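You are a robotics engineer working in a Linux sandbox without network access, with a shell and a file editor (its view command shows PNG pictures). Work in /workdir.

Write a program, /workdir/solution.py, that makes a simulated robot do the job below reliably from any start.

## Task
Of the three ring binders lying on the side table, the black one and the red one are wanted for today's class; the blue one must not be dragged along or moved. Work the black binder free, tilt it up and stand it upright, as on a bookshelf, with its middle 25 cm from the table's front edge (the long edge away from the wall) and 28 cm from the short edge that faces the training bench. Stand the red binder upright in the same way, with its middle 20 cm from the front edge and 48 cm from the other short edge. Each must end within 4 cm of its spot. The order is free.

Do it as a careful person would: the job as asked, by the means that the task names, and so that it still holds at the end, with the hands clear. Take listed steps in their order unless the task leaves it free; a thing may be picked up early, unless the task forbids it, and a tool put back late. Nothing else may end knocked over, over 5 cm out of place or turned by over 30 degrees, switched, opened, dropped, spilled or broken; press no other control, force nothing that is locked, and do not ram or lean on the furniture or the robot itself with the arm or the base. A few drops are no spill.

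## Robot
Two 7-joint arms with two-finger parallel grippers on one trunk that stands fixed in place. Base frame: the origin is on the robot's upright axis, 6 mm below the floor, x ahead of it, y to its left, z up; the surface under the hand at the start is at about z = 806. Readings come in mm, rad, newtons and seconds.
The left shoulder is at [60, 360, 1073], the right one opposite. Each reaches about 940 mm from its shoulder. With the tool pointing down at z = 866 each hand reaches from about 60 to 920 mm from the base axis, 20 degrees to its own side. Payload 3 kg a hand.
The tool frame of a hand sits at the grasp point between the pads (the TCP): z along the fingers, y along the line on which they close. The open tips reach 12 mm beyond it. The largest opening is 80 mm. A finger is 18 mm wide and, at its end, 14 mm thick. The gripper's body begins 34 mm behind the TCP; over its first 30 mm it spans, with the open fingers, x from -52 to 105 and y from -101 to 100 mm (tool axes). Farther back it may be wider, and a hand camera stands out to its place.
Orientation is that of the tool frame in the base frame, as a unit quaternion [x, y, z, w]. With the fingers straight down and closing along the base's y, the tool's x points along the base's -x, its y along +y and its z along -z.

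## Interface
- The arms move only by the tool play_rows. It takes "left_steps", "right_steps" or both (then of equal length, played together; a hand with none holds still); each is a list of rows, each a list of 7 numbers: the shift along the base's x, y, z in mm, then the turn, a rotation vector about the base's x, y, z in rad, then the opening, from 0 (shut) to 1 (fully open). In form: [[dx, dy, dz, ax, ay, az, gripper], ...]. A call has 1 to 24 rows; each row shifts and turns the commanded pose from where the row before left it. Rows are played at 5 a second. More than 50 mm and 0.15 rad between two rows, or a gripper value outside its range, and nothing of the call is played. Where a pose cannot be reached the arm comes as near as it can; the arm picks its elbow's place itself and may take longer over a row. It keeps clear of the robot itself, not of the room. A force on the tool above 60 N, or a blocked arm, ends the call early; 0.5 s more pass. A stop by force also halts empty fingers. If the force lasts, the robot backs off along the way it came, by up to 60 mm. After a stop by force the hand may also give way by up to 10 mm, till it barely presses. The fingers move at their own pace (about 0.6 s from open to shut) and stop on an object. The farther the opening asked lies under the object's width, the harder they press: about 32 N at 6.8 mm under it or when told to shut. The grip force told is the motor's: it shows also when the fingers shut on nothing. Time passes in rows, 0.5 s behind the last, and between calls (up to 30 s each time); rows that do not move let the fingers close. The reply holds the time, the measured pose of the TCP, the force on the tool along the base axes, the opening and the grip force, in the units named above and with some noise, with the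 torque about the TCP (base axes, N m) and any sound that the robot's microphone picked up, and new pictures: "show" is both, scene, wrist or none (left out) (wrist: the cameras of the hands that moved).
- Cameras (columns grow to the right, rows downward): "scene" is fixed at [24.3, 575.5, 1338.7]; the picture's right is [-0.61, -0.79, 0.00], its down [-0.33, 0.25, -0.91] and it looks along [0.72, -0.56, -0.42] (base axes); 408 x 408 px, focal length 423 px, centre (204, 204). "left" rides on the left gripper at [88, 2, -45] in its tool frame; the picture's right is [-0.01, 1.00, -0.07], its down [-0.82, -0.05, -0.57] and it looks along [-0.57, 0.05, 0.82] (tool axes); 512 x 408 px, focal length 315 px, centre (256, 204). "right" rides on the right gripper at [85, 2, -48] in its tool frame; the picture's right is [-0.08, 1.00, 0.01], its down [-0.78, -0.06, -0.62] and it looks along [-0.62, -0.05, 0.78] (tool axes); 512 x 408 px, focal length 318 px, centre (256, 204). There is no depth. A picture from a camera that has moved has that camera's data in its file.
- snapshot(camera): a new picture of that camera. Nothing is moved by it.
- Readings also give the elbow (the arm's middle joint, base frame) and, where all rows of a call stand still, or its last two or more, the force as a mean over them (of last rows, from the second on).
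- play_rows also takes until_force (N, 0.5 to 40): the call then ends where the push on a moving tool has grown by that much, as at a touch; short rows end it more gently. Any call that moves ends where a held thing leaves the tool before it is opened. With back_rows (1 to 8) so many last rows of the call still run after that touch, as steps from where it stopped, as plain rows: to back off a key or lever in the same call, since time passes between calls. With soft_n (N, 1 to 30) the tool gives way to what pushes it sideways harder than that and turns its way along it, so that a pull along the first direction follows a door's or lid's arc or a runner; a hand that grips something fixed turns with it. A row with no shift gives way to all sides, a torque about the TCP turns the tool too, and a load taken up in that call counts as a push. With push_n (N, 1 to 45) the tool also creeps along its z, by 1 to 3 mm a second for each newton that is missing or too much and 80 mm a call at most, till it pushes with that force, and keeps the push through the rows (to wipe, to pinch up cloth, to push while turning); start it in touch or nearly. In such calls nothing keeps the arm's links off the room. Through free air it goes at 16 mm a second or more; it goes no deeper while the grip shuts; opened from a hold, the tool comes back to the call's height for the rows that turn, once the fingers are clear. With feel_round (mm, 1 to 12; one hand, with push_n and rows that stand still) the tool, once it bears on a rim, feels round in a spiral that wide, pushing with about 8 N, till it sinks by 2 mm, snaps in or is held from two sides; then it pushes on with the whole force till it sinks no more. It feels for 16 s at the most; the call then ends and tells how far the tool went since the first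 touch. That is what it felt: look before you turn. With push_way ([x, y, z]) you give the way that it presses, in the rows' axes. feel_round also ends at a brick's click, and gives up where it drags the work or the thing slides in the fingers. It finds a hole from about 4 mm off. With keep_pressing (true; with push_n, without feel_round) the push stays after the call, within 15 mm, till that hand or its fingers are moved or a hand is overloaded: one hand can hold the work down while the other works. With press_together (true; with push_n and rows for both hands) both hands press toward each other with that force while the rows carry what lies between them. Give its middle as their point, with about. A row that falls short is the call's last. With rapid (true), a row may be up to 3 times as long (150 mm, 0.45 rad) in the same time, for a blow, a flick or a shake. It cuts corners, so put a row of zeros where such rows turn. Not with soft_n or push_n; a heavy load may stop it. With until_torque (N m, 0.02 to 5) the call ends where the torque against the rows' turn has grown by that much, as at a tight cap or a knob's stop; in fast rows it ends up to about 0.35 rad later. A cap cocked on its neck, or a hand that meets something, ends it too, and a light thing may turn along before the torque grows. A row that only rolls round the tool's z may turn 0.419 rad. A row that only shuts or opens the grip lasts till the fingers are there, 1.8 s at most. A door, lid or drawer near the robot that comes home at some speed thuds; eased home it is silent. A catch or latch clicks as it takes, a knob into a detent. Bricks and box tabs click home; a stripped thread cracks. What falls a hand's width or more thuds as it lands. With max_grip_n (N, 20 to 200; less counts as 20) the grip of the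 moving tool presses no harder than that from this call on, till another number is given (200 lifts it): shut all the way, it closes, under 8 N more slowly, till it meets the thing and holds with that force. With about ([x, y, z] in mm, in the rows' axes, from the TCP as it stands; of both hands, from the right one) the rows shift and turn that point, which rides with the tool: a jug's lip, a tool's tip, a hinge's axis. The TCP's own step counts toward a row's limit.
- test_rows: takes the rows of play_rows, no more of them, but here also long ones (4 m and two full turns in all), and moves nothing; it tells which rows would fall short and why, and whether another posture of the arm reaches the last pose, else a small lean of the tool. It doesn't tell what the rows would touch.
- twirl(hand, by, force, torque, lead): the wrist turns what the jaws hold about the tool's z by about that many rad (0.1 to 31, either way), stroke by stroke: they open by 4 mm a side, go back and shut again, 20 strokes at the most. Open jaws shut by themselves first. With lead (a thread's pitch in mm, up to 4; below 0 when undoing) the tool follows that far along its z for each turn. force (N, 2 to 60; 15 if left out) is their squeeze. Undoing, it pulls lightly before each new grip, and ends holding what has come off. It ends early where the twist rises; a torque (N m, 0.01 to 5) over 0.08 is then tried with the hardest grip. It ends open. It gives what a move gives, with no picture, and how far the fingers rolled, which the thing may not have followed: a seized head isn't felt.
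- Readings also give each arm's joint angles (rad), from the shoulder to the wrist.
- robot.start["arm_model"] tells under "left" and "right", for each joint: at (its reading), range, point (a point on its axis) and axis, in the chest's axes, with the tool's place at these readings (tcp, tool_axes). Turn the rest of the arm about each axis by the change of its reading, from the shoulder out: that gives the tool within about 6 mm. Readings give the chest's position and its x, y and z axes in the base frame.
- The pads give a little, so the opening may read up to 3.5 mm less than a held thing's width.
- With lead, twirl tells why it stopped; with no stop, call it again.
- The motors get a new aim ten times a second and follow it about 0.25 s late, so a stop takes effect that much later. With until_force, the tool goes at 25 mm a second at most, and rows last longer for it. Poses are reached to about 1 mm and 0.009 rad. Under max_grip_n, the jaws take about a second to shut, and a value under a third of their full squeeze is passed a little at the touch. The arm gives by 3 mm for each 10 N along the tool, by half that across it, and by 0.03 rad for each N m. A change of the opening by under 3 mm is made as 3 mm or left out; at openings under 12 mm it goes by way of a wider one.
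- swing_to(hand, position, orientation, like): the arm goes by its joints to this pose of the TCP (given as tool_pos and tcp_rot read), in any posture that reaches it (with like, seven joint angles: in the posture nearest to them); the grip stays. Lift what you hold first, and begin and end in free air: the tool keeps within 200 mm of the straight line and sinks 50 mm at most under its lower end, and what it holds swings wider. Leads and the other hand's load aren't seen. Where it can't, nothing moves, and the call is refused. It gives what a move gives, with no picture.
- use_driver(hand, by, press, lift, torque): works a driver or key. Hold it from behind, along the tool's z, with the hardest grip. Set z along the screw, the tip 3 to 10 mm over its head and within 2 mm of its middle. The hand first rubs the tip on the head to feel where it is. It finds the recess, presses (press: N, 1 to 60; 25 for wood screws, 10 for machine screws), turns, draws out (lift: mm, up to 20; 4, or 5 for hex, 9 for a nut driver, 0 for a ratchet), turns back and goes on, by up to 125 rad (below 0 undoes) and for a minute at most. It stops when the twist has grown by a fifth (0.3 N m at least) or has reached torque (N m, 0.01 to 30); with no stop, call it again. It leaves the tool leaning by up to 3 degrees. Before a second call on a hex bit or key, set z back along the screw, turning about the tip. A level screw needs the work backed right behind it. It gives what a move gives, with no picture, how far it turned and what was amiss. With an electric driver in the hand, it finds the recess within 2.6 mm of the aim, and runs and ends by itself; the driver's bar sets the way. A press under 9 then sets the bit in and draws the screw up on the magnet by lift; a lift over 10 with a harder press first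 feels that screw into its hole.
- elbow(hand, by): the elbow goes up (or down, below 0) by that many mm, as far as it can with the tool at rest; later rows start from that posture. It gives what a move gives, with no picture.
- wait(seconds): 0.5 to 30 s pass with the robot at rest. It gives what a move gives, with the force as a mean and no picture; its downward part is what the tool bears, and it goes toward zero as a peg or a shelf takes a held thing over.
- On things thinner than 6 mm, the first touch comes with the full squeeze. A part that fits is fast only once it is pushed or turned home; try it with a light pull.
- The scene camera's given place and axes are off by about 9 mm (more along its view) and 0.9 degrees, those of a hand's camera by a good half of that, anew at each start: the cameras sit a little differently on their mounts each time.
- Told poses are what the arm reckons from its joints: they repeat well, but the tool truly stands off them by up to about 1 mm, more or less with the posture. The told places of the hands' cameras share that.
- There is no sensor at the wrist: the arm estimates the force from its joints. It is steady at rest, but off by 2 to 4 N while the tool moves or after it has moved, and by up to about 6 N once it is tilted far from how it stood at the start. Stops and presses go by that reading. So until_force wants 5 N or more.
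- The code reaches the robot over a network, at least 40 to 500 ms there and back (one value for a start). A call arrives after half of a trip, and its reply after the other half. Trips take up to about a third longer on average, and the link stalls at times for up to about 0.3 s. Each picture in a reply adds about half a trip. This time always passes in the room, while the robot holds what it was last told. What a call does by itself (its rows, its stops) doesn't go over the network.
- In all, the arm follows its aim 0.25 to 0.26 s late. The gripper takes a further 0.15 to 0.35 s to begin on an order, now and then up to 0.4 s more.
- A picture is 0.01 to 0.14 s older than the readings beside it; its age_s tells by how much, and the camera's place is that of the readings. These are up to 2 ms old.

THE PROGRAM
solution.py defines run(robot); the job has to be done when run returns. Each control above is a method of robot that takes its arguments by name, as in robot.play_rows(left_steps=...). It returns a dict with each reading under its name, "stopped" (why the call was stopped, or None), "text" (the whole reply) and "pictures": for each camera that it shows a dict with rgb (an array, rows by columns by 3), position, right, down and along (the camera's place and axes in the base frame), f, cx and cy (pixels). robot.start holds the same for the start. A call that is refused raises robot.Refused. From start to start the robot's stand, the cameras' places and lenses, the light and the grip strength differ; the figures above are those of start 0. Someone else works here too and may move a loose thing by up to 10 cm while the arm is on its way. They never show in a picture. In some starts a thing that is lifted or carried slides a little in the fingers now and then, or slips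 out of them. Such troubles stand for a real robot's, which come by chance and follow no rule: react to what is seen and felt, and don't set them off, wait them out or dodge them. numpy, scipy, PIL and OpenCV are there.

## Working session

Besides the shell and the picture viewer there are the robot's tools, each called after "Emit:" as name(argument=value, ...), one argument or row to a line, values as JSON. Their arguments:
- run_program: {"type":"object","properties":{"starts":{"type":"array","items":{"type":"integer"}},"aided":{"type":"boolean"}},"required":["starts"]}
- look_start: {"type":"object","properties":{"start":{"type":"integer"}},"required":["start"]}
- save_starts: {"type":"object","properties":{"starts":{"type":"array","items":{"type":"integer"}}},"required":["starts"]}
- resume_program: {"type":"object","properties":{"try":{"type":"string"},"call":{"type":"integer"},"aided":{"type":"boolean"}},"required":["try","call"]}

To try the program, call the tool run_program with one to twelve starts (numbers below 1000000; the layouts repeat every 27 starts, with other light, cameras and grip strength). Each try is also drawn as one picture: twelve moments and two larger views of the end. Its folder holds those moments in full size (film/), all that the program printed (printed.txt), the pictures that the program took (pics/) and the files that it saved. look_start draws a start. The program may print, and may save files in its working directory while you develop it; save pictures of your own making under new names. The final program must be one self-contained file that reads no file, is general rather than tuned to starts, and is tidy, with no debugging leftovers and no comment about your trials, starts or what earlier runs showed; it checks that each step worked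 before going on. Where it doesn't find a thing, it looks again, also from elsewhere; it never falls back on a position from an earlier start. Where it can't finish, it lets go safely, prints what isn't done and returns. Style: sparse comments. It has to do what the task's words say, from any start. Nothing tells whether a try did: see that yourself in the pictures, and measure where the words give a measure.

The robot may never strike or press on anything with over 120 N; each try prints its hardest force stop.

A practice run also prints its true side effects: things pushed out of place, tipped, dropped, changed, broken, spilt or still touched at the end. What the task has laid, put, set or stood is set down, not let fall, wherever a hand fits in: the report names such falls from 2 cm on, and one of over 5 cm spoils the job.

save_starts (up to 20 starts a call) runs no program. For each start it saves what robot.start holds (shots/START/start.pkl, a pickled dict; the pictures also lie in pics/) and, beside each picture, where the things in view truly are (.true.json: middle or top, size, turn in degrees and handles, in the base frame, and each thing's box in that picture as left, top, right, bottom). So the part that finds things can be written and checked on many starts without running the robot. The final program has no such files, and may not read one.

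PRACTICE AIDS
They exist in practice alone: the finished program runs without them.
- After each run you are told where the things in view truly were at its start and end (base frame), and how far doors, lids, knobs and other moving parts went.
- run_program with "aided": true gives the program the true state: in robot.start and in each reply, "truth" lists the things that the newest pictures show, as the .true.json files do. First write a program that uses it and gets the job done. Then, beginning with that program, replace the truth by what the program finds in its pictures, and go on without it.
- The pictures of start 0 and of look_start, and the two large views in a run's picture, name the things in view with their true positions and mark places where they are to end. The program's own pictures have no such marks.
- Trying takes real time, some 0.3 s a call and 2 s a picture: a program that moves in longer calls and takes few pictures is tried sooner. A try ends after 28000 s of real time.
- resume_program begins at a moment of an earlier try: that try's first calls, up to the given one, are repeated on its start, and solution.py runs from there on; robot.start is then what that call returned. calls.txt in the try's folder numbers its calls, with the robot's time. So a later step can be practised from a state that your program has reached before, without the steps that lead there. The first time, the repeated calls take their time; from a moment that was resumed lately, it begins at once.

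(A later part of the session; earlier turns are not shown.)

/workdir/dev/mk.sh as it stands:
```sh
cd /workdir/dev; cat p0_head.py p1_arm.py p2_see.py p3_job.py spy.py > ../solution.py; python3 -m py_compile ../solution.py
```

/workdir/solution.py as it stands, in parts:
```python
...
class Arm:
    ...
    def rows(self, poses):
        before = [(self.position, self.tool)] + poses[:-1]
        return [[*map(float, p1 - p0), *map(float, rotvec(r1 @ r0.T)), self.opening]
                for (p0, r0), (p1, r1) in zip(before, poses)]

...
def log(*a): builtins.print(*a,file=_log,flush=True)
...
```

View /tmp/z.png

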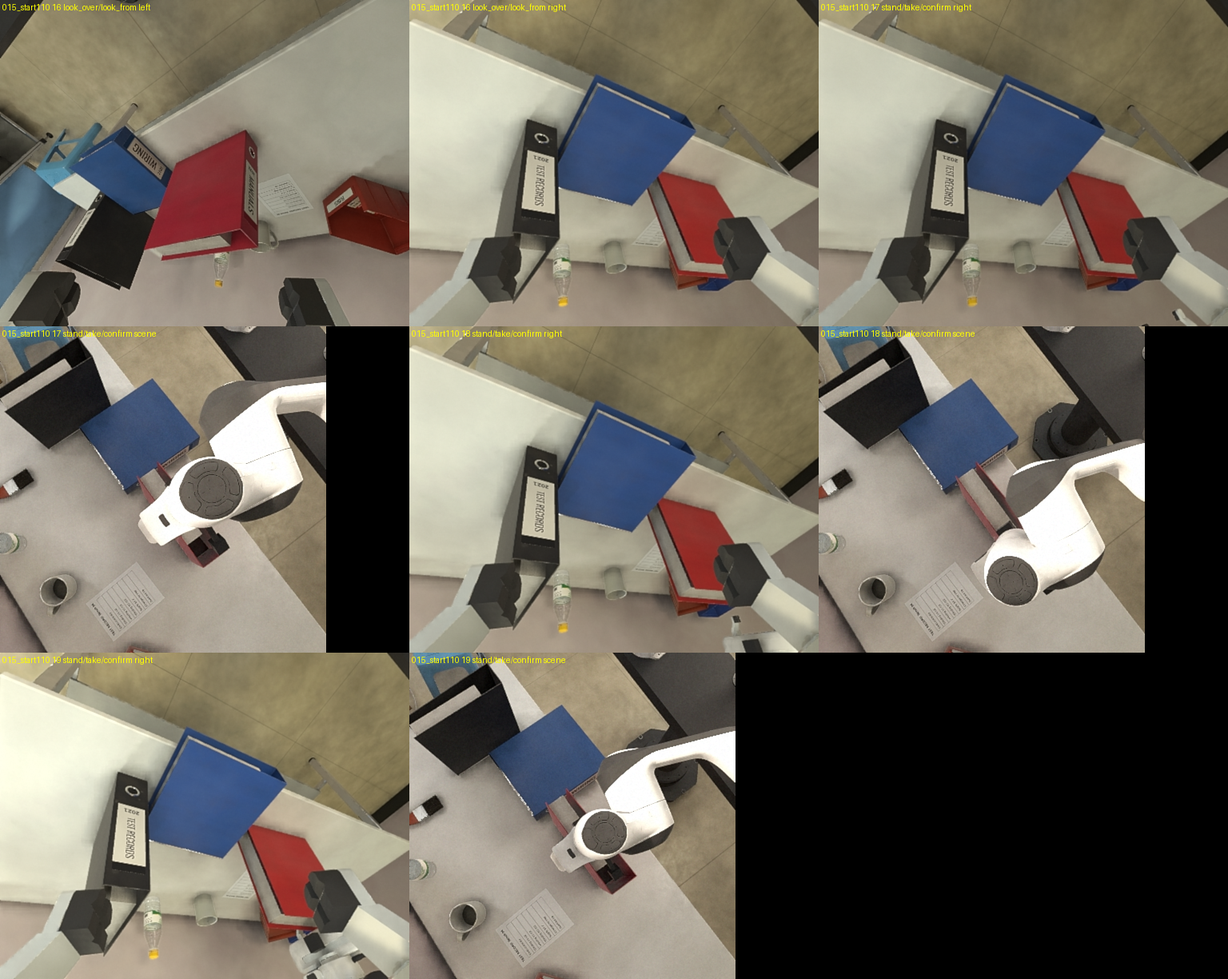

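```bash
cd /workdir/dev; cat > fine.py <<'EOF'

_play=Arm.play
def play(s,rows,**o):
    if not (s.hand=='left' and s.holding and len(rows)>3 and not o): return _play(s,rows,**o)
    for i in range(0,len(rows),3):
        st=_play(s,rows[i:i+3],show='scene')
        b=[x for x in s.link.readings['truth'] if 'binder' in x['name']]
        log('        T',[(x['centre'],x.get('yaw'),x.get('tilt'),x['foot_top_z']) for x in b if x['centre'][1]>0])
        if st: log(s.link.readings['text'][:600]); return st
Arm.play=play
EOF
sh mk.sh; cat fine.py >> ../solution.py
```

```text
(no output)
```

Emit:
run_program(
  starts=[111,112],
  aided=true,
)

```text
start 111: the program ran to its end; ended at 164 s after 94 calls; force stops 0; side effects: none; picture: runs/016_start111/film.png
truly, at the start (base frame, mm): ring binder middle [628.0, 113.0, 900.0], turned 94.0 degrees; side table top top [905.0, 230.0, 794.0], turned -176.0 degrees; ring binder middle [630.0, 222.0, 826.0], turned 94.0 degrees; ring binder middle [676.0, -58.0, 826.0], turned 94.0 degrees
truly, at the end (base frame, mm): ring binder middle [818.0, -249.0, 959.0], turned -86.0 degrees; side table top top [905.0, 230.0, 794.0], turned -176.0 degrees; ring binder middle [714.0, 485.0, 959.0], turned -88.0 degrees; ring binder middle [676.0, -58.0, 826.0], turned 94.0 degrees
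The black binder stands on its spot.
The red binder stands on its spot.

start 112: the program ran to its end; ended at 176 s after 95 calls; force stops 0; side effects: none; picture: runs/016_start112/film.png
truly, at the start (base frame, mm): ring binder middle [658.0, -129.0, 908.0], turned 85.0 degrees; side table top top [952.0, 19.0, 798.0], turned 175.0 degrees; ring binder middle [675.0, 56.0, 831.0], turned 85.0 degrees; ring binder middle [649.0, -234.0, 831.0], turned 85.0 degrees
truly, at the end (base frame, mm): ring binder middle [658.0, -129.0, 908.0], turned 85.0 degrees; side table top top [952.0, 19.0, 798.0], turned 175.0 degrees; ring binder middle [675.0, 56.0, 831.0], turned 85.0 degrees; ring binder middle [649.0, -234.0, 831.0], turned 85.0 degrees
Looking again: the black binder has moved.
Looking again: the black binder has moved.
Looking again: the black binder has moved.
Looking again: the black binder has moved.
Looking again: the black binder has moved.
Looking again: the black binder has moved.
Looking again: the black binder has moved.
Looking again: the black binder has moved.
Looking again: the black binder has moved.
Not done: the black binder is not seen standing on its spot.
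Not done: the red binder is not seen standing on its spot.
```

```bash
cd /workdir/dev; for s in 111 112; do echo == $s; awk '/TOUCH red/{p=1} p' ../runs/016_start$s/log.txt | grep -E "stand \[|stand/(feel)|PRINT|take/grip|^        T" | sed -E 's/ q \[[^]]*\]//' | cut -c1-150 | sed -z 's/\n        T/ T/g'; done
```

```text
== 111
   131.2 l stand/take/grip [484.4, 211.8, 831.3] f [1.8, 0.3, -1.2] w 69.9 65.9 
   132.7 l stand [492.8, 214.1, 877.5] f [1.3, 2.5, -7.9] w 69.9 65.7  T [([635.0, 225.0, 851.0], 170.0, 81, [782.0, 921.0])]
   134.2 l stand [509.2, 216.5, 924.1] f [-1.0, 1.8, -7.6] w 69.9 66.1  T [([646.0, 228.0, 876.0], 177.0, 72, [783.0, 969.0])]
   135.4 l stand [530.3, 219.3, 967.6] f [-2.3, 0.0, -8.0] w 69.9 65.6  T [([657.0, 231.0, 898.0], -180.0, 63, [783.0, 1013.0])]
   136.6 l stand [557.5, 223.8, 1009.6] f [-2.1, -0.1, -12.4] w 69.9 65.5  T [([674.0, 234.0, 923.0], -178.0, 54, [791.0, 1054.0])]
   137.9 l stand [585.4, 229.3, 1046.7] f [-0.3, 0.3, -14.5] w 69.9 65.6  T [([685.0, 240.0, 941.0], 180.0, 45, [790.0, 1093.0])]
   139.2 l stand [619.7, 236.2, 1100.7] f [-1.6, -1.4, -13.9] w 69.9 66.2  T [([690.0, 244.0, 974.0], -179.0, 30, [808.0, 1141.0])]
   140.4 l stand [668.4, 246.7, 1128.2] f [-2.8, -0.6, -13.0] w 69.9 66.0  T [([697.0, 249.0, 986.0], -178.0, 12, [816.0, 1156.0])]
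   141.7 l stand [702.2, 259.0, 1127.4] f [-1.2, -0.3, -12.2] w 69.9 66.5  T [([699.0, 258.0, 982.0], -173.0, 1, [816.0, 1149.0])]
   143.0 l stand [703.1, 280.1, 1127.9] f [-1.5, -2.3, -13.7] w 69.9 66.2  T [([699.0, 277.0, 983.0], -158.0, 1, [816.0, 1150.0])]
   145.1 l stand [703.6, 299.6, 1127.4] f [-3.1, -0.4, -14.8] w 69.9 66.1  T [([700.0, 295.0, 982.0], -143.0, 1, [815.0, 1149.0])]
   146.3 l stand [703.3, 319.7, 1126.7] f [-0.9, -1.8, -15.1] w 69.9 66.1  T [([701.0, 315.0, 982.0], -128.0, 1, [814.0, 1149.0])]
   147.7 l stand [705.1, 339.2, 1126.4] f [-0.4, -1.8, -12.0] w 69.9 65.6  T [([703.0, 333.0, 981.0], -113.0, 1, [814.0, 1148.0])]
   149.4 l stand [703.9, 358.9, 1131.4] f [-1.3, -2.5, 1.2] w 69.7 66.1  T [([707.0, 355.0, 959.0], -98.0, 0, [794.0, 1124.0])]
   150.7 l stand [705.2, 391.6, 1131.3] f [-2.8, -0.8, -1.1] w 69.7 65.7  T [([709.0, 388.0, 959.0], -88.0, 0, [794.0, 1124.0])]
   151.9 l stand [707.7, 449.9, 1131.4] f [-3.9, -2.8, 0.8] w 69.7 65.9  T [([711.0, 446.0, 959.0], -88.0, 0, [794.0, 1124.0])]
   153.1 l stand [709.8, 488.2, 1131.6] f [-1.9, -2.8, -0.1] w 69.7 65.6  T [([713.0, 484.0, 959.0], -88.0, 0, [794.0, 1124.0])]
   153.9 l stand [709.8, 488.1, 1131.6] f [-1.5, -2.7, -0.3] w 69.7 65.4 
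   155.2 l stand/feel [710.2, 489.0, 1131.3] f [-1.3, -0.2, -10.4] w 69.7 65.7 stopped in row 4 (left hand): the force on the tool changed by as much 
PRINT The black binder stands on its spot.
PRINT The red binder stands on its spot.
== 112
```

```bash
cd /workdir/dev && wc -l p*.py && cat p0_head.py p1_arm.py
```

```text
  156 p0_head.py
  170 p1_arm.py
  396 p2_see.py
  362 p2_see_old.py
  343 p3_job.py
  200 p3_job_aided.py
    8 prof.py
 1635 total
"""Stands the black and the red ring binder upright on their spots of the side table."""
from dataclasses import dataclass, replace
from itertools import product

import cv2
import numpy as np
from scipy import ndimage
from scipy.optimize import least_squares
from scipy.spatial.transform import Rotation

X, Y, Z = np.eye(3)
DOWN = np.diag([-1.0, 1.0, -1.0])
SIDE = {"left": 1, "right": -1}

# Per binder: the table's end that it is measured from, mm from the front edge, mm from that end.
# The training bench stands beyond the table's right end.
SPOTS = {"black": ("right", 250.0, 280.0), "red": ("left", 200.0, 480.0)}

OPENING = 80.0
TIP = 12.0
TAPER = 0.15
REACH = 706.0


class Setback(Exception):
    """A step did not turn out as planned."""


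def rot(vector):
    angle = np.linalg.norm(vector)
    if angle < 1e-12:
        return np.eye(3)
    x, y, z = np.asarray(vector) / angle
    k = np.array([[0, -z, y], [z, 0, -x], [-y, x, 0]])
    return np.eye(3) + np.sin(angle) * k + (1 - np.cos(angle)) * k @ k


def rotvec(matrix):
    return Rotation.from_matrix(matrix).as_rotvec()


def unit(vector):
    return vector / np.linalg.norm(vector)


def level(vector):
    return vector * [1, 1, 0]


def heading(vector):
    return np.arctan2(vector[1], vector[0])


def wrap(angle):
    return (angle + np.pi) % (2 * np.pi) - np.pi


def turn_onto(a, b):
    axis = np.cross(a, b)
    size = np.linalg.norm(axis)
    return rot(axis / max(size, 1e-12) * np.arctan2(size, a @ b))


def blend(a, b, part):
    return rot(rotvec(b @ a.T) * part) @ a


def upright(spine):
    return np.column_stack([-Z, spine, np.cross(-Z, spine)])


CORNERS = np.array([[i, j, k] for i in (-0.5, 0.5) for j in (-0.5, 0.5) for k in (-0.5, 0.5)])
CORNERS[[0, 4], 2] += TAPER


@dataclass
class Binder:
    """A wedge. Its axes point to its foot, to its spine and out of its front cover."""
    centre: np.ndarray
    axes: np.ndarray
    size: np.ndarray

    def at(self, parts):
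        return self.centre + (np.asarray(parts) * self.size) @ self.axes.T

    @property
    def corners(self):
        return self.at(CORNERS)

    @property
    def top(self):
        return self.corners[:, 2].max()

    @property
    def bottom(self):
        return self.corners[:, 2].min()

    @property
    def standing(self):
        return self.axes[2, 0] < -0.98

    @property
    def lying(self):
        return abs(self.axes[2, 2]) > 0.9

    def on_cover(self, along, across=0.0):
        """A point of the cover that faces up."""
        return self.at([along, across, 0.5 if self.axes[2, 2] > 0 else TAPER * (0.5 - across) - 0.5])

    @property
    def cover_normal(self):
        normal = np.cross(self.axes[:, 0], self.on_cover(0, 0.5) - self.on_cover(0))
        return unit(normal * np.sign(normal[2]))

    def moved(self, shift):
        return replace(self, centre=self.centre + shift)

    def turned(self, turn, about):
        return replace(self, centre=about + turn @ (self.centre - about), axes=turn @ self.axes)

    def distance(self, points):
        outside = np.abs((points - self.centre) @ self.axes) - self.size / 2
        return np.linalg.norm(np.maximum(outside, 0), axis=-1)


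@dataclass
class Table:
    height: float
    yaw: float
    front: float
    right: float
    left: float

    @property
    def inward(self):
        return rot(Z * self.yaw)[:, 0]

    @property
    def along(self):
        return rot(Z * self.yaw)[:, 1]

    def point(self, depth, along):
        return self.inward * (self.front + depth) + self.along * along + Z * self.height

    def at(self, places):
        """Points given as depth in mm and share of the way from the right end to the left."""
        places = np.asarray(places, float)
        return self.point(places[..., :1], self.right + places[..., 1:] * (self.left - self.right))

    def depth(self, points):
        return points @ self.inward - self.front

    def spot(self, name):
        end, depth, offset = SPOTS[name]
        return self.point(depth, getattr(self, end) - SIDE[end] * offset)


class Chain:
    """Kinematics of one arm."""

    def __init__(self, start, hand):
        model = start["arm_model"][hand]
        chest, origin = np.array(start["chest axes"]).T, np.array(start["chest position"])
        self.rest = np.array(model["at"])
        self.low, self.high = np.array(model["range"]).T
        self.points = np.array(model["point"]) @ chest.T + origin
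        self.axes = np.array([unit(chest @ axis) for axis in model["axis"]])
        self.tcp = chest @ model["tcp"] + origin
        self.tool = chest @ np.array(model["tool_axes"]).T
        self.shoulder = self.points[0]
        wrist = (self.points[5] - self.tcp) @ self.tool
        self.wrist_back, self.wrist_aside = -wrist[2], np.hypot(*wrist[:2])

    def forward(self, joints):
        turn, shift, points, axes = np.eye(3), np.zeros(3), [], []
        for point, axis, angle in zip(self.points, self.axes, joints - self.rest):
            points.append(turn @ point + shift)
            axes.append(turn @ axis)
            step = rot(axis * angle)
            shift = shift + turn @ (point - step @ point)
            turn = turn @ step
        return turn @ self.tcp + shift, turn @ self.tool, np.array(points), np.array(axes)

    def solve(self, position, tool, joints, rounds=50):
        """Joint angles for a pose, kept away from their limits; None if none are found."""
        joints = np.array(joints, float)
        for left in range(rounds, -1, -1):
            tcp, now, points, axes = self.forward(joints)
            error = np.r_[(position - tcp) / 300, rotvec(tool @ now.T)]
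            if left < 10 and np.abs(error).max() < 0.004:
                return joints
            jacobian = np.vstack([np.cross(axes, tcp - points).T / 300, axes.T])
            inverse = jacobian.T @ np.linalg.inv(jacobian @ jacobian.T + 1e-3 * np.eye(6))
            step = inverse @ error
            if left >= 10:
                push = 0.02 / (joints - self.low + 0.05) ** 2 - 0.02 / (self.high - joints + 0.05) ** 2
                step += (np.eye(7) - inverse @ jacobian) @ np.clip(push, -0.2, 0.2)
            joints = np.clip(joints + step * min(1, 0.4 / (np.abs(step).max() + 1e-9)), self.low, self.high)
        return None

    def reaches(self, position, tool):
        offset = (self.shoulder - position) @ tool
        return np.hypot(np.hypot(*offset[:2]) - self.wrist_aside, offset[2] + self.wrist_back) < REACH


class Link:
    """Keeps the robot's newest readings."""

    def __init__(self, robot):
        self.robot = robot
        self.readings = dict(robot.start)

    def call(self, control, **arguments):
        try:
            reply = getattr(self.robot, control)(**arguments)
        except self.robot.Refused as refusal:
            raise Setback(f"{control} was refused: {refusal}") from refusal
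        self.readings.update(reply)
        return reply


class Arm:
    def __init__(self, link, hand):
        self.link, self.hand, self.side = link, hand, SIDE[hand]
        self.chain = Chain(link.readings, hand)
        self.opening = 1.0
        picture = link.readings["pictures"][hand]
        self.eye, self.gaze = (picture["position"] - self.position) @ self.tool, picture["along"] @ self.tool

    def reading(self, name):
        return np.array(self.link.readings[f"{self.hand}_{name}"], float)

    @property
    def position(self):
        return self.reading("tool_pos")

    @property
    def tool(self):
        return Rotation.from_quat(self.reading("tcp_rot")).as_matrix()

    @property
    def joints(self):
        return self.reading("joint angles")

    @property
    def holding(self):
        return self.opening == 0 and self.reading("width") > 50

    def is_at(self, position, tool):
        return np.linalg.norm(self.position - position) < 12 and np.linalg.norm(rotvec(tool @ self.tool.T)) < 0.1

    def aimed(self, eye, target, tool):
        """The pose nearest to that tool's in which the hand's camera is at the eye and faces the target."""
        tool = turn_onto(tool @ self.gaze, unit(target - eye)) @ tool
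        return eye - tool @ self.eye, tool

    def nearer(self, position, tool, shift=None):
        """The pose, moved by as little of the shift as brings it within reach."""
        if shift is None:
            shift = level(self.chain.shoulder - position) / 3
        for part in np.linspace(0, 1, 41):
            if self.chain.reaches(position + shift * part, tool):
                break
        return position + shift * part, tool

    def spheres(self):
        """Spheres (x, y, z, radius) that cover the arm and its hand."""
        position, tool = self.position, self.tool
        joints = self.chain.forward(self.joints)[2]
        spine = [joints[0] - Z * 330, *joints[[0, 2, 3, 4]], position - tool[:, 2] * 235, position - tool[:, 2] * 135]
        result = [np.c_[np.linspace(a, b, 7), np.full(7, 80)] for a, b in zip(spine, spine[1:])]
        half = self.reading("width") / 2
        hand = [[0, y, -68, 44] for y in (-75, -38, 0, 38, 75)] + [[80, 0, -50, 34]]
        hand += [[0, sign * (half + out), z, radius] for sign in (-1, 1)
                 for out, z, radius in ((7, 3, 17), (13, -12, 17), (17, -26, 18))]
        hand = np.array(hand, float)
        return np.vstack(result + [np.c_[position + hand[:, :3] @ tool.T, hand[:, 3]]])

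    def play(self, rows, **options):
        return self.link.call("play_rows", **{f"{self.hand}_steps": rows}, **options)["stopped"]

    def rows(self, poses):
        before = [(self.position, self.tool)] + poses[:-1]
        return [[*map(float, p1 - p0), *map(float, rotvec(r1 @ r0.T)), self.opening]
                for (p0, r0), (p1, r1) in zip(before, poses)]

    def follow(self, poses, step=35.0, turn=0.12, **options):
        """Goes through the poses; returns why it was stopped, or None."""
        fine = []
        for (p0, r0), (p1, r1) in zip([(self.position, self.tool)] + poses[:-1], poses):
            count = int(max(np.linalg.norm(p1 - p0) / step, np.linalg.norm(rotvec(r1 @ r0.T)) / turn)) + 1
            fine += [(p0 + (p1 - p0) * k / count, blend(r0, r1, k / count)) for k in range(1, count + 1)]
        rows = self.rows(fine)
        for first in range(0, len(rows), 24):
            stopped = self.play(rows[first:first + 24], **options)
            if stopped:
                return stopped
        return None

    def travel(self, poses, **options):
        stopped = self.follow(poses, **options)
        if not self.is_at(*poses[-1]):
            raise Setback(f"the {self.hand} hand fell short ({stopped or 'out of reach'})")

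    def go(self, position, tool=None, **options):
        self.travel([(position, self.tool if tool is None else tool)], **options)

    def feel(self, shift, force=6.0, step=3.0):
        """Moves till something is touched; tells whether something was."""
        return bool(self.follow([(self.position + shift, self.tool)], step=step, until_force=force))

    def grip(self, opening):
        self.opening = opening
        self.play([[0, 0, 0, 0, 0, 0, opening]] * 2)

    def swing(self, position, tool, posture):
        joints = self.chain.solve(position, tool, posture)
        self.link.call("swing_to", hand=self.hand, position=position.tolist(),
                       orientation=Rotation.from_matrix(tool).as_quat().tolist(),
                       like=[*map(float, posture if joints is None else joints)])
        if not self.is_at(position, tool):
            raise Setback(f"the {self.hand} arm was stopped in its swing")

    def rest(self):
        self.link.call("wait", seconds=0.5)
```

```bash
cd /workdir/dev && cat p2_see.py
```

```text
COLOURS = ("black", "red", "blue")
A4_BINDER = np.array([318.0, 285.0, 78.0])
SIZE_SPREAD = np.array([12.0, 12.0, 3.5])
TABLE_HEIGHT_GUESS = 800.0
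LIKELY, SURE = 0.48, 0.76
LYING, STANDING = np.eye(3), upright(Y)

# Top end, foot, open edge, spine, back cover, front cover; corners anticlockwise from outside.
FACES = np.array([[0, 1, 3, 2], [4, 6, 7, 5], [0, 4, 5, 1], [2, 3, 7, 6], [0, 2, 6, 4], [1, 5, 7, 3]])
SPINE, COVERS = 3, (4, 5)
FACE_OF = {(face[k - 1], face[k]): index for index, face in enumerate(FACES) for k in range(4)}
EDGES = [(a, b, face, FACE_OF[b, a]) for (a, b), face in FACE_OF.items() if a < b]


def ramp(value, zero, one):
    return np.clip((value - zero) / (one - zero), 0, 1)


def sample(image, pixels):
    columns = np.clip(np.rint(pixels[..., 0]), 0, image.shape[1] - 1).astype(int)
    rows = np.clip(np.rint(pixels[..., 1]), 0, image.shape[0] - 1).astype(int)
    return image[rows, columns]


def profile(image, pixels):
    return cv2.remap(image, pixels.astype(np.float32), None, cv2.INTER_LINEAR, borderMode=cv2.BORDER_REPLICATE)


def facing(corners, eye):
    a, b, c = (corners[..., FACES[:, k], :] for k in range(3))
    return np.sum(np.cross(b - a, c - a) * (eye - a), axis=-1) > 0


def meets(box, points, rays):
    start, rays = (points - box.centre) @ box.axes, rays @ box.axes + 1e-9
    low, high = (-box.size / 2 - start) / rays, (box.size / 2 - start) / rays
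    return np.maximum(np.minimum(low, high).max(1), 0.025) < np.minimum(np.maximum(low, high).min(1), 1)


def screened(points, eye, binders):
    hidden = np.zeros(len(points), bool)
    for binder in binders:
        hidden |= meets(binder, points, eye - points)
    return hidden


class View:
    """A picture, white-balanced and sorted by the binders' colours, with the robot masked out."""

    def __init__(self, camera, picture, mounts, spheres):
        self.camera, self.mounts = camera, mounts
        self.told_eye = np.array(picture["position"], float)
        self.told_axes = np.column_stack([picture["right"], picture["down"], picture["along"]])
        self.focal, self.middle = picture["f"], np.array([picture["cx"], picture["cy"]]) - 0.5
        rgb = cv2.GaussianBlur(np.asarray(picture["rgb"], np.float32), (0, 0), 0.8)
        self.extent = np.array(rgb.shape[1::-1])
        self.free = self.unmasked(spheres)

        pixels = rgb[self.free][::7]
        shade = pixels.min(1)
        low, high = np.percentile(shade, [60, 92])
        self.rgb = rgb / np.maximum(np.median(pixels[(shade >= low) & (shade <= high)], axis=0), 1)
        r, g, b = np.moveaxis(self.rgb, 2, 0)
        red = ramp((r - np.maximum(g, (g + b) / 2)) / (np.minimum(r, 0.9) + 0.12), 0.22, 0.36)
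        blue = ramp((b - np.maximum(r, (r + g) / 2)) / (np.minimum(b, 0.9) + 0.12), 0.2, 0.32)
        black = ramp(self.rgb.max(2), 0.56, 0.42) * (1 - red) * (1 - blue)
        self.colour = {"black": black, "red": red, "blue": blue}
        self.vivid = np.maximum(red, blue)
        self.bare = ndimage.minimum_filter((self.vivid < 0.6) & (self.rgb.max(2) > 0.38) & self.free, 9)

    def unmasked(self, spheres):
        grid = np.stack(np.meshgrid(*(np.arange(1.5, size, 4) for size in self.extent)), axis=-1)
        rays = np.dstack([(grid - self.middle) / self.focal, np.ones(grid.shape[:2])]) @ self.told_axes.T
        rays /= np.linalg.norm(rays, axis=2, keepdims=True)
        offsets = spheres[:, :3] - self.told_eye
        tangent = np.sum(offsets ** 2, axis=1) - spheres[:, 3] ** 2
        hit = (rays @ offsets[tangent > 0].T > np.sqrt(tangent[tangent > 0])).any(2)
        return cv2.resize(hit.astype(np.uint8), tuple(self.extent.tolist()), interpolation=cv2.INTER_NEAREST) == 0

    @property
    def eye(self):
        return self.told_eye + self.told_axes @ self.mounts[self.camera][:3]

    def project(self, points):
        local = (points - self.eye) @ (self.told_axes @ rot(self.mounts[self.camera][3:]))
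        depth = np.maximum(local[..., 2], 20)
        return local[..., :2] / depth[..., None] * self.focal + self.middle, depth

    def shows(self, pixels):
        return ((pixels > 1) & (pixels < self.extent - 2)).all(-1) & sample(self.free, pixels)

    def row_sums(self, name):
        """Running sums of the evidence for a binder, for faces with paper or a label and for covers."""
        own = self.colour[name]
        plain = (1 - self.vivid) * ramp(self.rgb.max(2), 0.45, 0.85)
        other = sum(self.colour[n] for n in ("red", "blue") if n != name)
        maps = [own - 0.15 * plain - 0.5 * other, own - plain - 0.6 * other]
        return [np.cumsum(np.pad((m * self.free)[1:-1, 1:-1], 1), axis=1) for m in maps]

    def evidence(self, sums, corners):
        """The evidence inside the outline of each candidate wedge, by Green's theorem."""
        pixels, depth = self.project(corners)
        front = facing(corners, self.eye)
        steps = ((np.arange(10) + 0.5) / 10)[:, None]
        total = np.zeros(len(corners))
        for a, b, left, right in EDGES:
            run = pixels[:, b] - pixels[:, a] + 1e-6
            ends = np.sort(np.clip(([0, self.extent[1] - 1] - pixels[:, a, 1:]) / run[:, 1:], 0, 1), axis=1)
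            start, run = pixels[:, a] + run * ends[:, :1], run * (ends[:, 1:] - ends[:, :1])
            along = start[:, None] + run[:, None] * steps
            for face, sign in ((left, -1), (right, 1)):
                seen = front[:, face]
                total[seen] += sign * run[seen, 1] * sample(sums[face in COVERS], along[seen]).mean(1)
        return total * (depth.min(1) > 40) * (500 / self.focal) ** 2

    def find_edge(self, points, direction, inside, reach, name=None):
        """Seeks a colour step across a model edge. Gives which points have one, its pixel and its normal."""
        pixels, depth = self.project(points)
        tangent = self.project(points + unit(direction))[0] - pixels
        normal = tangent[:, ::-1] * [1, -1] / (np.linalg.norm(tangent, axis=1, keepdims=True) + 1e-9)
        normal *= np.sign(np.sum(normal * (pixels - self.project(inside)[0]), axis=1, keepdims=True))
        width = np.clip(reach * self.focal / np.median(depth), 3, 30)
        offsets = np.arange(-width - 3, width + 3.1, 0.5)
        line = pixels[:, None] + normal[:, None] * offsets[:, None]
        rgb = profile(self.rgb, line)
        strength = ndimage.gaussian_filter1d(np.linalg.norm(rgb[:, 8:-4] - rgb[:, 4:-8], axis=2), 1, axis=1)
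        score = strength * (strength >= ndimage.maximum_filter1d(strength, 5, axis=1))
        score[:, [0, -1]] = 0
        if name:
            own, beyond = (profile(self.colour[name], line + normal[:, None] * k) for k in (0, 2))
            leaving = own[:, :-12] - np.minimum(own, beyond)[:, 12:]
            if name == "black":
                # Gloss can turn it grey; it still stays darker than the table, and colourless.
                vivid, light = profile(self.vivid, line), rgb.sum(2)
                darker = ramp(light[:, 12:] / (light[:, :-12] + 0.3), 1.05, 1.25)
                leaving = np.maximum(leaving, 0.45 * (np.maximum(darker, vivid[:, 12:]) - vivid[:, :-12]))
            score *= ramp(leaving, 0.15, 0.6)
        score *= np.exp(-0.7 * (offsets[6:-6] / width) ** 2)
        found = (score.max(1) > 0.03) & self.shows(line).all(1)
        # Light bleeds into the dark binders by most of a pixel.
        target = pixels + normal * (offsets[6:-6][score.argmax(1), None] + (0.7 if name else 0))
        return found, target[found], normal[found]


def table_marks(view, table, reach):
    """Edge measurements of the table's front edge and ends, as (view, model points, pixels, normals)."""
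    marks = []
    parts, depths = np.linspace(0.01, 0.99, 70), np.linspace(15, 300, 16)
    edges = [(np.c_[0 * parts, parts], table.along)] + [(np.c_[depths, 0 * depths + k], table.inward) for k in (0, 1)]
    for places, direction in edges:
        places = places[sample(view.bare, view.project(table.at(places))[0])]
        if len(places):
            found, pixels, normals = view.find_edge(table.at(places), direction, table.at([200, 0.5]), reach)
            marks.append((view, places[found], pixels, normals))
    return marks


def binder_marks(view, name, binder, others, reach):
    """Edge measurements of a binder's outline and covers, and how many were sought."""
    corners, marks, sought = binder.corners, [], 0
    front = facing(corners, view.eye)
    for a, b, *faces in EDGES:
        seen = [face for face in faces if front[face]]
        if not seen or max(faces) < SPINE or (len(seen) == 2 and SPINE in faces and max(faces) > SPINE):
            continue
        count = int(np.linalg.norm(corners[b] - corners[a]) / 18)
        parts = CORNERS[a] + (CORNERS[b] - CORNERS[a]) * ((np.arange(count) + 0.5) / count)[:, None]
        points = binder.at(parts)
        parts = parts[view.shows(view.project(points)[0]) & ~screened(points, view.eye, others)]
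        if len(parts):
            inside = corners[FACES[max(seen)]].mean(0)
            found, pixels, normals = view.find_edge(binder.at(parts), corners[b] - corners[a], inside, reach, name)
            marks.append((view, parts[found], pixels, normals))
            sought += len(parts)
    return marks, sought


def likeness(views, name, binder, others):
    """How well the label and the paper block show along the sides where this pose has them."""
    lengthwise, through = np.meshgrid(np.linspace(-0.45, 0.45, 25), np.linspace(-0.36, 0.36, 7))
    paper, label = lengthwise < 0.28, np.abs(lengthwise + 0.125) < 0.255
    total = 0.0
    for view in views:
        for face, expected in ((0, 0.5 * paper), (1, 0.5 * paper), (SPINE, label)):
            if not facing(binder.corners, view.eye)[face]:
                continue
            parts = np.dstack([lengthwise, lengthwise, through]).reshape(-1, 3)
            parts[:, face // 2] = face % 2 - 0.5
            points = binder.at(parts)
            pixels = view.project(points)[0]
            seen = (view.shows(pixels) & ~screened(points, view.eye, others)).reshape(through.shape)
            light = np.log(sample(view.rgb, pixels).min(1) + 0.08).reshape(through.shape)
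            light -= np.sum(light * seen, axis=1, keepdims=True) / np.maximum(seen.sum(1, keepdims=True), 1)
            slant = abs(unit(view.eye - points.mean(0)) @ binder.axes[:, face // 2])
            total += slant * np.sum(seen * expected * light)
    return total


def search_binder(views, name, size, table):
    """Lying and standing poses whose outline covers the binder's colour in all views, the best first."""
    sums = [view.row_sums(name) for view in views]

    def axes_of(poses, base):
        turn = Rotation.from_rotvec(poses[:, 5:6] * Z) * Rotation.from_rotvec(poses[:, 3:6] * [1, 1, 0])
        return turn.as_matrix() @ base

    def rate(poses, base):
        corners = poses[:, None, :3] + (CORNERS * size) @ axes_of(poses, base).transpose(0, 2, 1)
        areas = np.array([view.evidence(s, corners) for view, s in zip(views, sums)])
        return np.sum(areas / np.sqrt(np.abs(areas) + 3e4), axis=0) - 100 * np.sum(poses[:, 3:5] ** 2, axis=1)

    places = np.array([table.point(depth, along) for depth in np.arange(10, 420, 40)
                       for along in np.arange(table.right, table.left, 40)])
    seeds = []
    for base, layer in product((LYING, STANDING), (0, 0.95)):
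        middle = Z * (np.abs(base[2]) @ size * 0.49 + layer * size[2] - 3)
        poses = np.vstack([np.c_[places + middle, np.tile([0, 0, yaw], (len(places), 1))]
                           for yaw in table.yaw + np.arange(8) * np.pi / 8])
        scores = rate(poses, base)
        for _ in range(5):
            seed = poses[scores.argmax()]
            seeds.append((scores.max(), seed, base, layer))
            apart = np.hypot(np.linalg.norm(poses[:, :3] - seed[:3], axis=1), 260 * np.sin(poses[:, 5] - seed[5]))
            scores[apart < 220] = -np.inf

    random = np.random.default_rng(0)
    results = []
    for _, best, base, layer in sorted(seeds, key=lambda seed: -seed[0])[:14]:
        spread = np.array([20, 20, 3 + 4 * layer, 0.01 + 0.03 * layer, 0.005 + 0.02 * layer, 0.13])
        for _ in range(10):
            trials = best + random.normal(size=(120, 6)) * spread
            best, spread = trials[np.argsort(rate(trials, base))[-10:]].mean(0), spread * 0.8
        results.append((rate(best[None], base)[0], Binder(best[:3], axes_of(best[None], base)[0], size)))
    return [binder for _, binder in sorted(results, key=lambda result: -result[0])]


def search_table(views):
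    """The table's front edge and ends from one view of each end, or None if an end does not show."""
    smooth = {end: cv2.GaussianBlur(view.rgb, (0, 0), 1.2) for end, view in views.items()}

    def contrast(end, points, across, anywhere=False):
        view = views[end]
        pixels = [view.project(points + across * offset)[0] for offset in (-12, -4, 4, 12)]
        seen = np.all([view.shows(p) & (sample(view.bare, p) | anywhere) for p in pixels[::3]], axis=0)
        a, b, c, d = (sample(smooth[end], p) for p in pixels)
        step = np.minimum(np.linalg.norm(c - b, axis=-1), np.linalg.norm(d - a, axis=-1))
        return seen * step ** 2 / (step ** 2 + 0.08 ** 2)

    fronts, alongs = np.arange(400, 780, 3.0), np.arange(-1100, 1300, 3.0)
    lines = []
    for yaw in np.radians(np.arange(-15, 15.1, 0.5)):
        inward, along = rot(Z * yaw).T[:2]
        points = fronts[:, None, None] * inward + alongs[::8, None] * along + Z * TABLE_HEIGHT_GUESS
        total = sum(np.sqrt(contrast(end, points, inward).sum(1)) for end in views)
        lines.append((total.max(), yaw, fronts[total.argmax()]))
    _, yaw, front = max(lines)
    table = Table(TABLE_HEIGHT_GUESS, yaw, front, 0.0, 0.0)

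    edge, depths = table.point(0, alongs[:, None]), np.arange(15, 300, 12)[:, None]
    for end, sign in SIDE.items():
        rim = np.max([contrast(end, edge + table.inward * off, table.inward) for off in (-8, -4, 0, 4, 8)], axis=0)
        rim = ndimage.uniform_filter1d(rim, 35)
        side = contrast(end, edge[:, None] + depths * table.inward, table.along, anywhere=True).mean(1)
        even = ramp(np.roll(ndimage.uniform_filter1d(side, 35), 24 * sign), 0.6, 0.1)
        score = side ** 2 * even * (np.roll(rim, 20 * sign) - 0.3 * np.roll(rim, -20 * sign)) * (alongs * sign > 250)
        DBG.append((round(score.max(),2), round(score[np.abs(alongs-alongs[score.argmax()])>20].max(),2)))
        if score.max() < 0.04:
            return None
        setattr(table, end, alongs[score.argmax()])
    return table


class World:
    """What is known of the table and the binders, and how the cameras truly sit on their mounts."""

    def __init__(self):
        self.mounts = {camera: np.zeros(6) for camera in ("left", "right", "scene")}
        self.size = A4_BINDER
        self.table = None
        self.binders = {}

    def others(self, name):
        return [binder for other, binder in self.binders.items() if other != name]

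    def survey(self, views):
        """Finds the binders and calibrates on them; tells whether all were found."""
        self.size, self.binders = A4_BINDER, {}
        for name in COLOURS:
            if not self.locate(views, name):
                return False
            for reach in (14, 9, 6):
                self.fit(views, list(self.binders), reach, resize=True, calibrate=True)
        return True

    def locate(self, views, name):
        """Seeks a binder afresh; tells whether it was found."""
        before, size, first = self.binders.pop(name, None), self.size, not self.binders

        def refined(binder, reaches):
            self.binders[name], self.size = binder, binder.size
            for reach in reaches[:-1]:
                self.orient(views, name, before)
                self.fit(views, [name], reach, resize=first)
                if self.size[1] > self.size[0]:
                    self.size, binder = self.size[[1, 0, 2]], self.binders[name]
                    self.binders[name] = Binder(binder.centre, binder.axes @ rot(Z * np.pi / 2), self.size)
            return self.agreement(views, name, reaches[-1]), self.binders[name]

        options = search_binder(views, name, size, self.table) + [before] * (before is not None)
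        for reaches, count in (((20,), 6), ((26, 18, 12), 3), ((12, 9, 9 if first else 6), 1)):
            rated = sorted((refined(binder, reaches) for binder in options), key=lambda result: -result[0])
            options = [binder for _, binder in rated[:count]]
            DBG.append((name,','.join('%d'%(100*r[0]) for r in rated[:4]))) if count<4 else 0
        found = rated[0][0] > LIKELY
        self.binders[name], self.size = (options[0], options[0].size) if found else (before, size)
        return found

    def track(self, views, name):
        """Follows a binder from where it is thought to be; tells whether it is there."""
        before = self.binders[name]
        for reach in (20, 14, 9, 6):
            self.fit(views, [name], reach)
        if self.agreement(views, name, 5) > SURE:
            return True
        self.binders[name] = before
        return False

    def has_moved(self, views, name):
        """Tells whether a binder shows clearly better somewhere else than where it is thought to be."""
        before, there = self.binders[name], self.agreement(views, name, 7)
        if there > SURE or not self.locate(views, name):
            return False
        shift = np.linalg.norm(self.binders[name].corners[:, None] - before.corners, axis=2).min(1).mean()
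        if shift > 9 and self.agreement(views, name, 7) > there + 0.12:
            return True
        self.binders[name] = before
        return False

    def orient(self, views, name, before):
        """Picks, of the four poses with much the same outline, the one that looks right."""
        binder = self.binders[name]
        options = [replace(binder, axes=binder.axes @ rot(axis * np.pi)) for axis in (0 * X, X, Y, Z)]
        options = [option for option in options if option.axes[2, 0] < 0.7]
        scores = [likeness(views, name, option, self.others(name))
                  + (0 if before is None else np.trace(option.axes.T @ before.axes)) for option in options]
        self.binders[name] = options[np.argmax(scores)]

    def agreement(self, views, name, reach):
        """The share of a binder's edges that show where they are thought to be."""
        found = sought = 0
        for view in views:
            marks, count = binder_marks(view, name, self.binders[name], self.others(name), reach)
            found, sought = found + sum(len(mark[1]) for mark in marks), sought + count
        return found / max(sought, 30)

    def fit(self, views, names, reach, resize=False, calibrate=False):
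        """Moves binders onto the edges seen; to calibrate, also the table and the cameras' mounts."""
        binders, table, marks = dict(self.binders), self.table, []
        soles = {n: CORNERS[np.argsort(binders[n].corners[:, 2])[:4]] for n in names}
        grounded = [n for n in names if binders[n].at(soles[n])[:, 2].max() < table.height + 40]
        for view in views:
            found = {n: binder_marks(view, n, binders[n], self.others(n), reach)[0] for n in names}
            if calibrate and grounded and view.camera != "scene" and table.depth(view.eye) > -150:
                found["table"] = table_marks(view, table, reach)
            marks += [(name, view, *(np.vstack(part) for part in list(zip(*some))[1:]))
                      for name, some in found.items() if some]
        spread = {camera: np.repeat([3.5, 0.006], 3) * (2 if camera == "scene" else 1) for camera in self.mounts}
        cuts = np.cumsum([6 * len(names), 3 * resize, 18 * calibrate, calibrate])

        def residuals(x):
            changes, size, mounts, height, outline = np.split(x, cuts)
            if resize:
                self.size = A4_BINDER + size * SIZE_SPREAD
            if calibrate:
                for camera, mount in zip(self.mounts, mounts.reshape(-1, 6)):
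                    self.mounts[camera] = mount * spread[camera]
                self.table = Table(TABLE_HEIGHT_GUESS + height[0] * 10, table.yaw + outline[0] / 500,
                                   *(outline[1:] + [table.front, table.right, table.left]))
            for name, change in zip(names, changes.reshape(-1, 6)):
                start = binders[name]
                self.binders[name] = Binder(start.centre + change[:3], rot(change[3:] / 200) @ start.axes, self.size)
            things = dict(self.binders, table=self.table)
            misses = np.concatenate([np.sum((view.project(things[name].at(parts))[0] - pixels) * normals, axis=1)
                                     for name, view, parts, pixels, normals in marks] + [[0]])
            rests = [self.binders[n].at(soles[n])[:, 2] - self.table.height for n in grounded]
            rests = [rest if calibrate else rest - 0.85 * rest.mean() for rest in rests]
            scale = reach / 6
            robust = np.sign(misses) * scale * np.sqrt(np.log1p((misses / scale) ** 2))
            return np.concatenate([robust / 2, changes / 20, size, mounts, height, outline / 20, *rests])

        start = [np.zeros(6 * len(names))] + [(self.size - A4_BINDER) / SIZE_SPREAD] * resize
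        if calibrate:
            start += [self.mounts[camera] / spread[camera] for camera in self.mounts]
            start += [[(table.height - TABLE_HEIGHT_GUESS) / 10, 0, 0, 0, 0]]
        residuals(least_squares(residuals, np.concatenate(start), max_nfev=12, x_scale=5).x)
```

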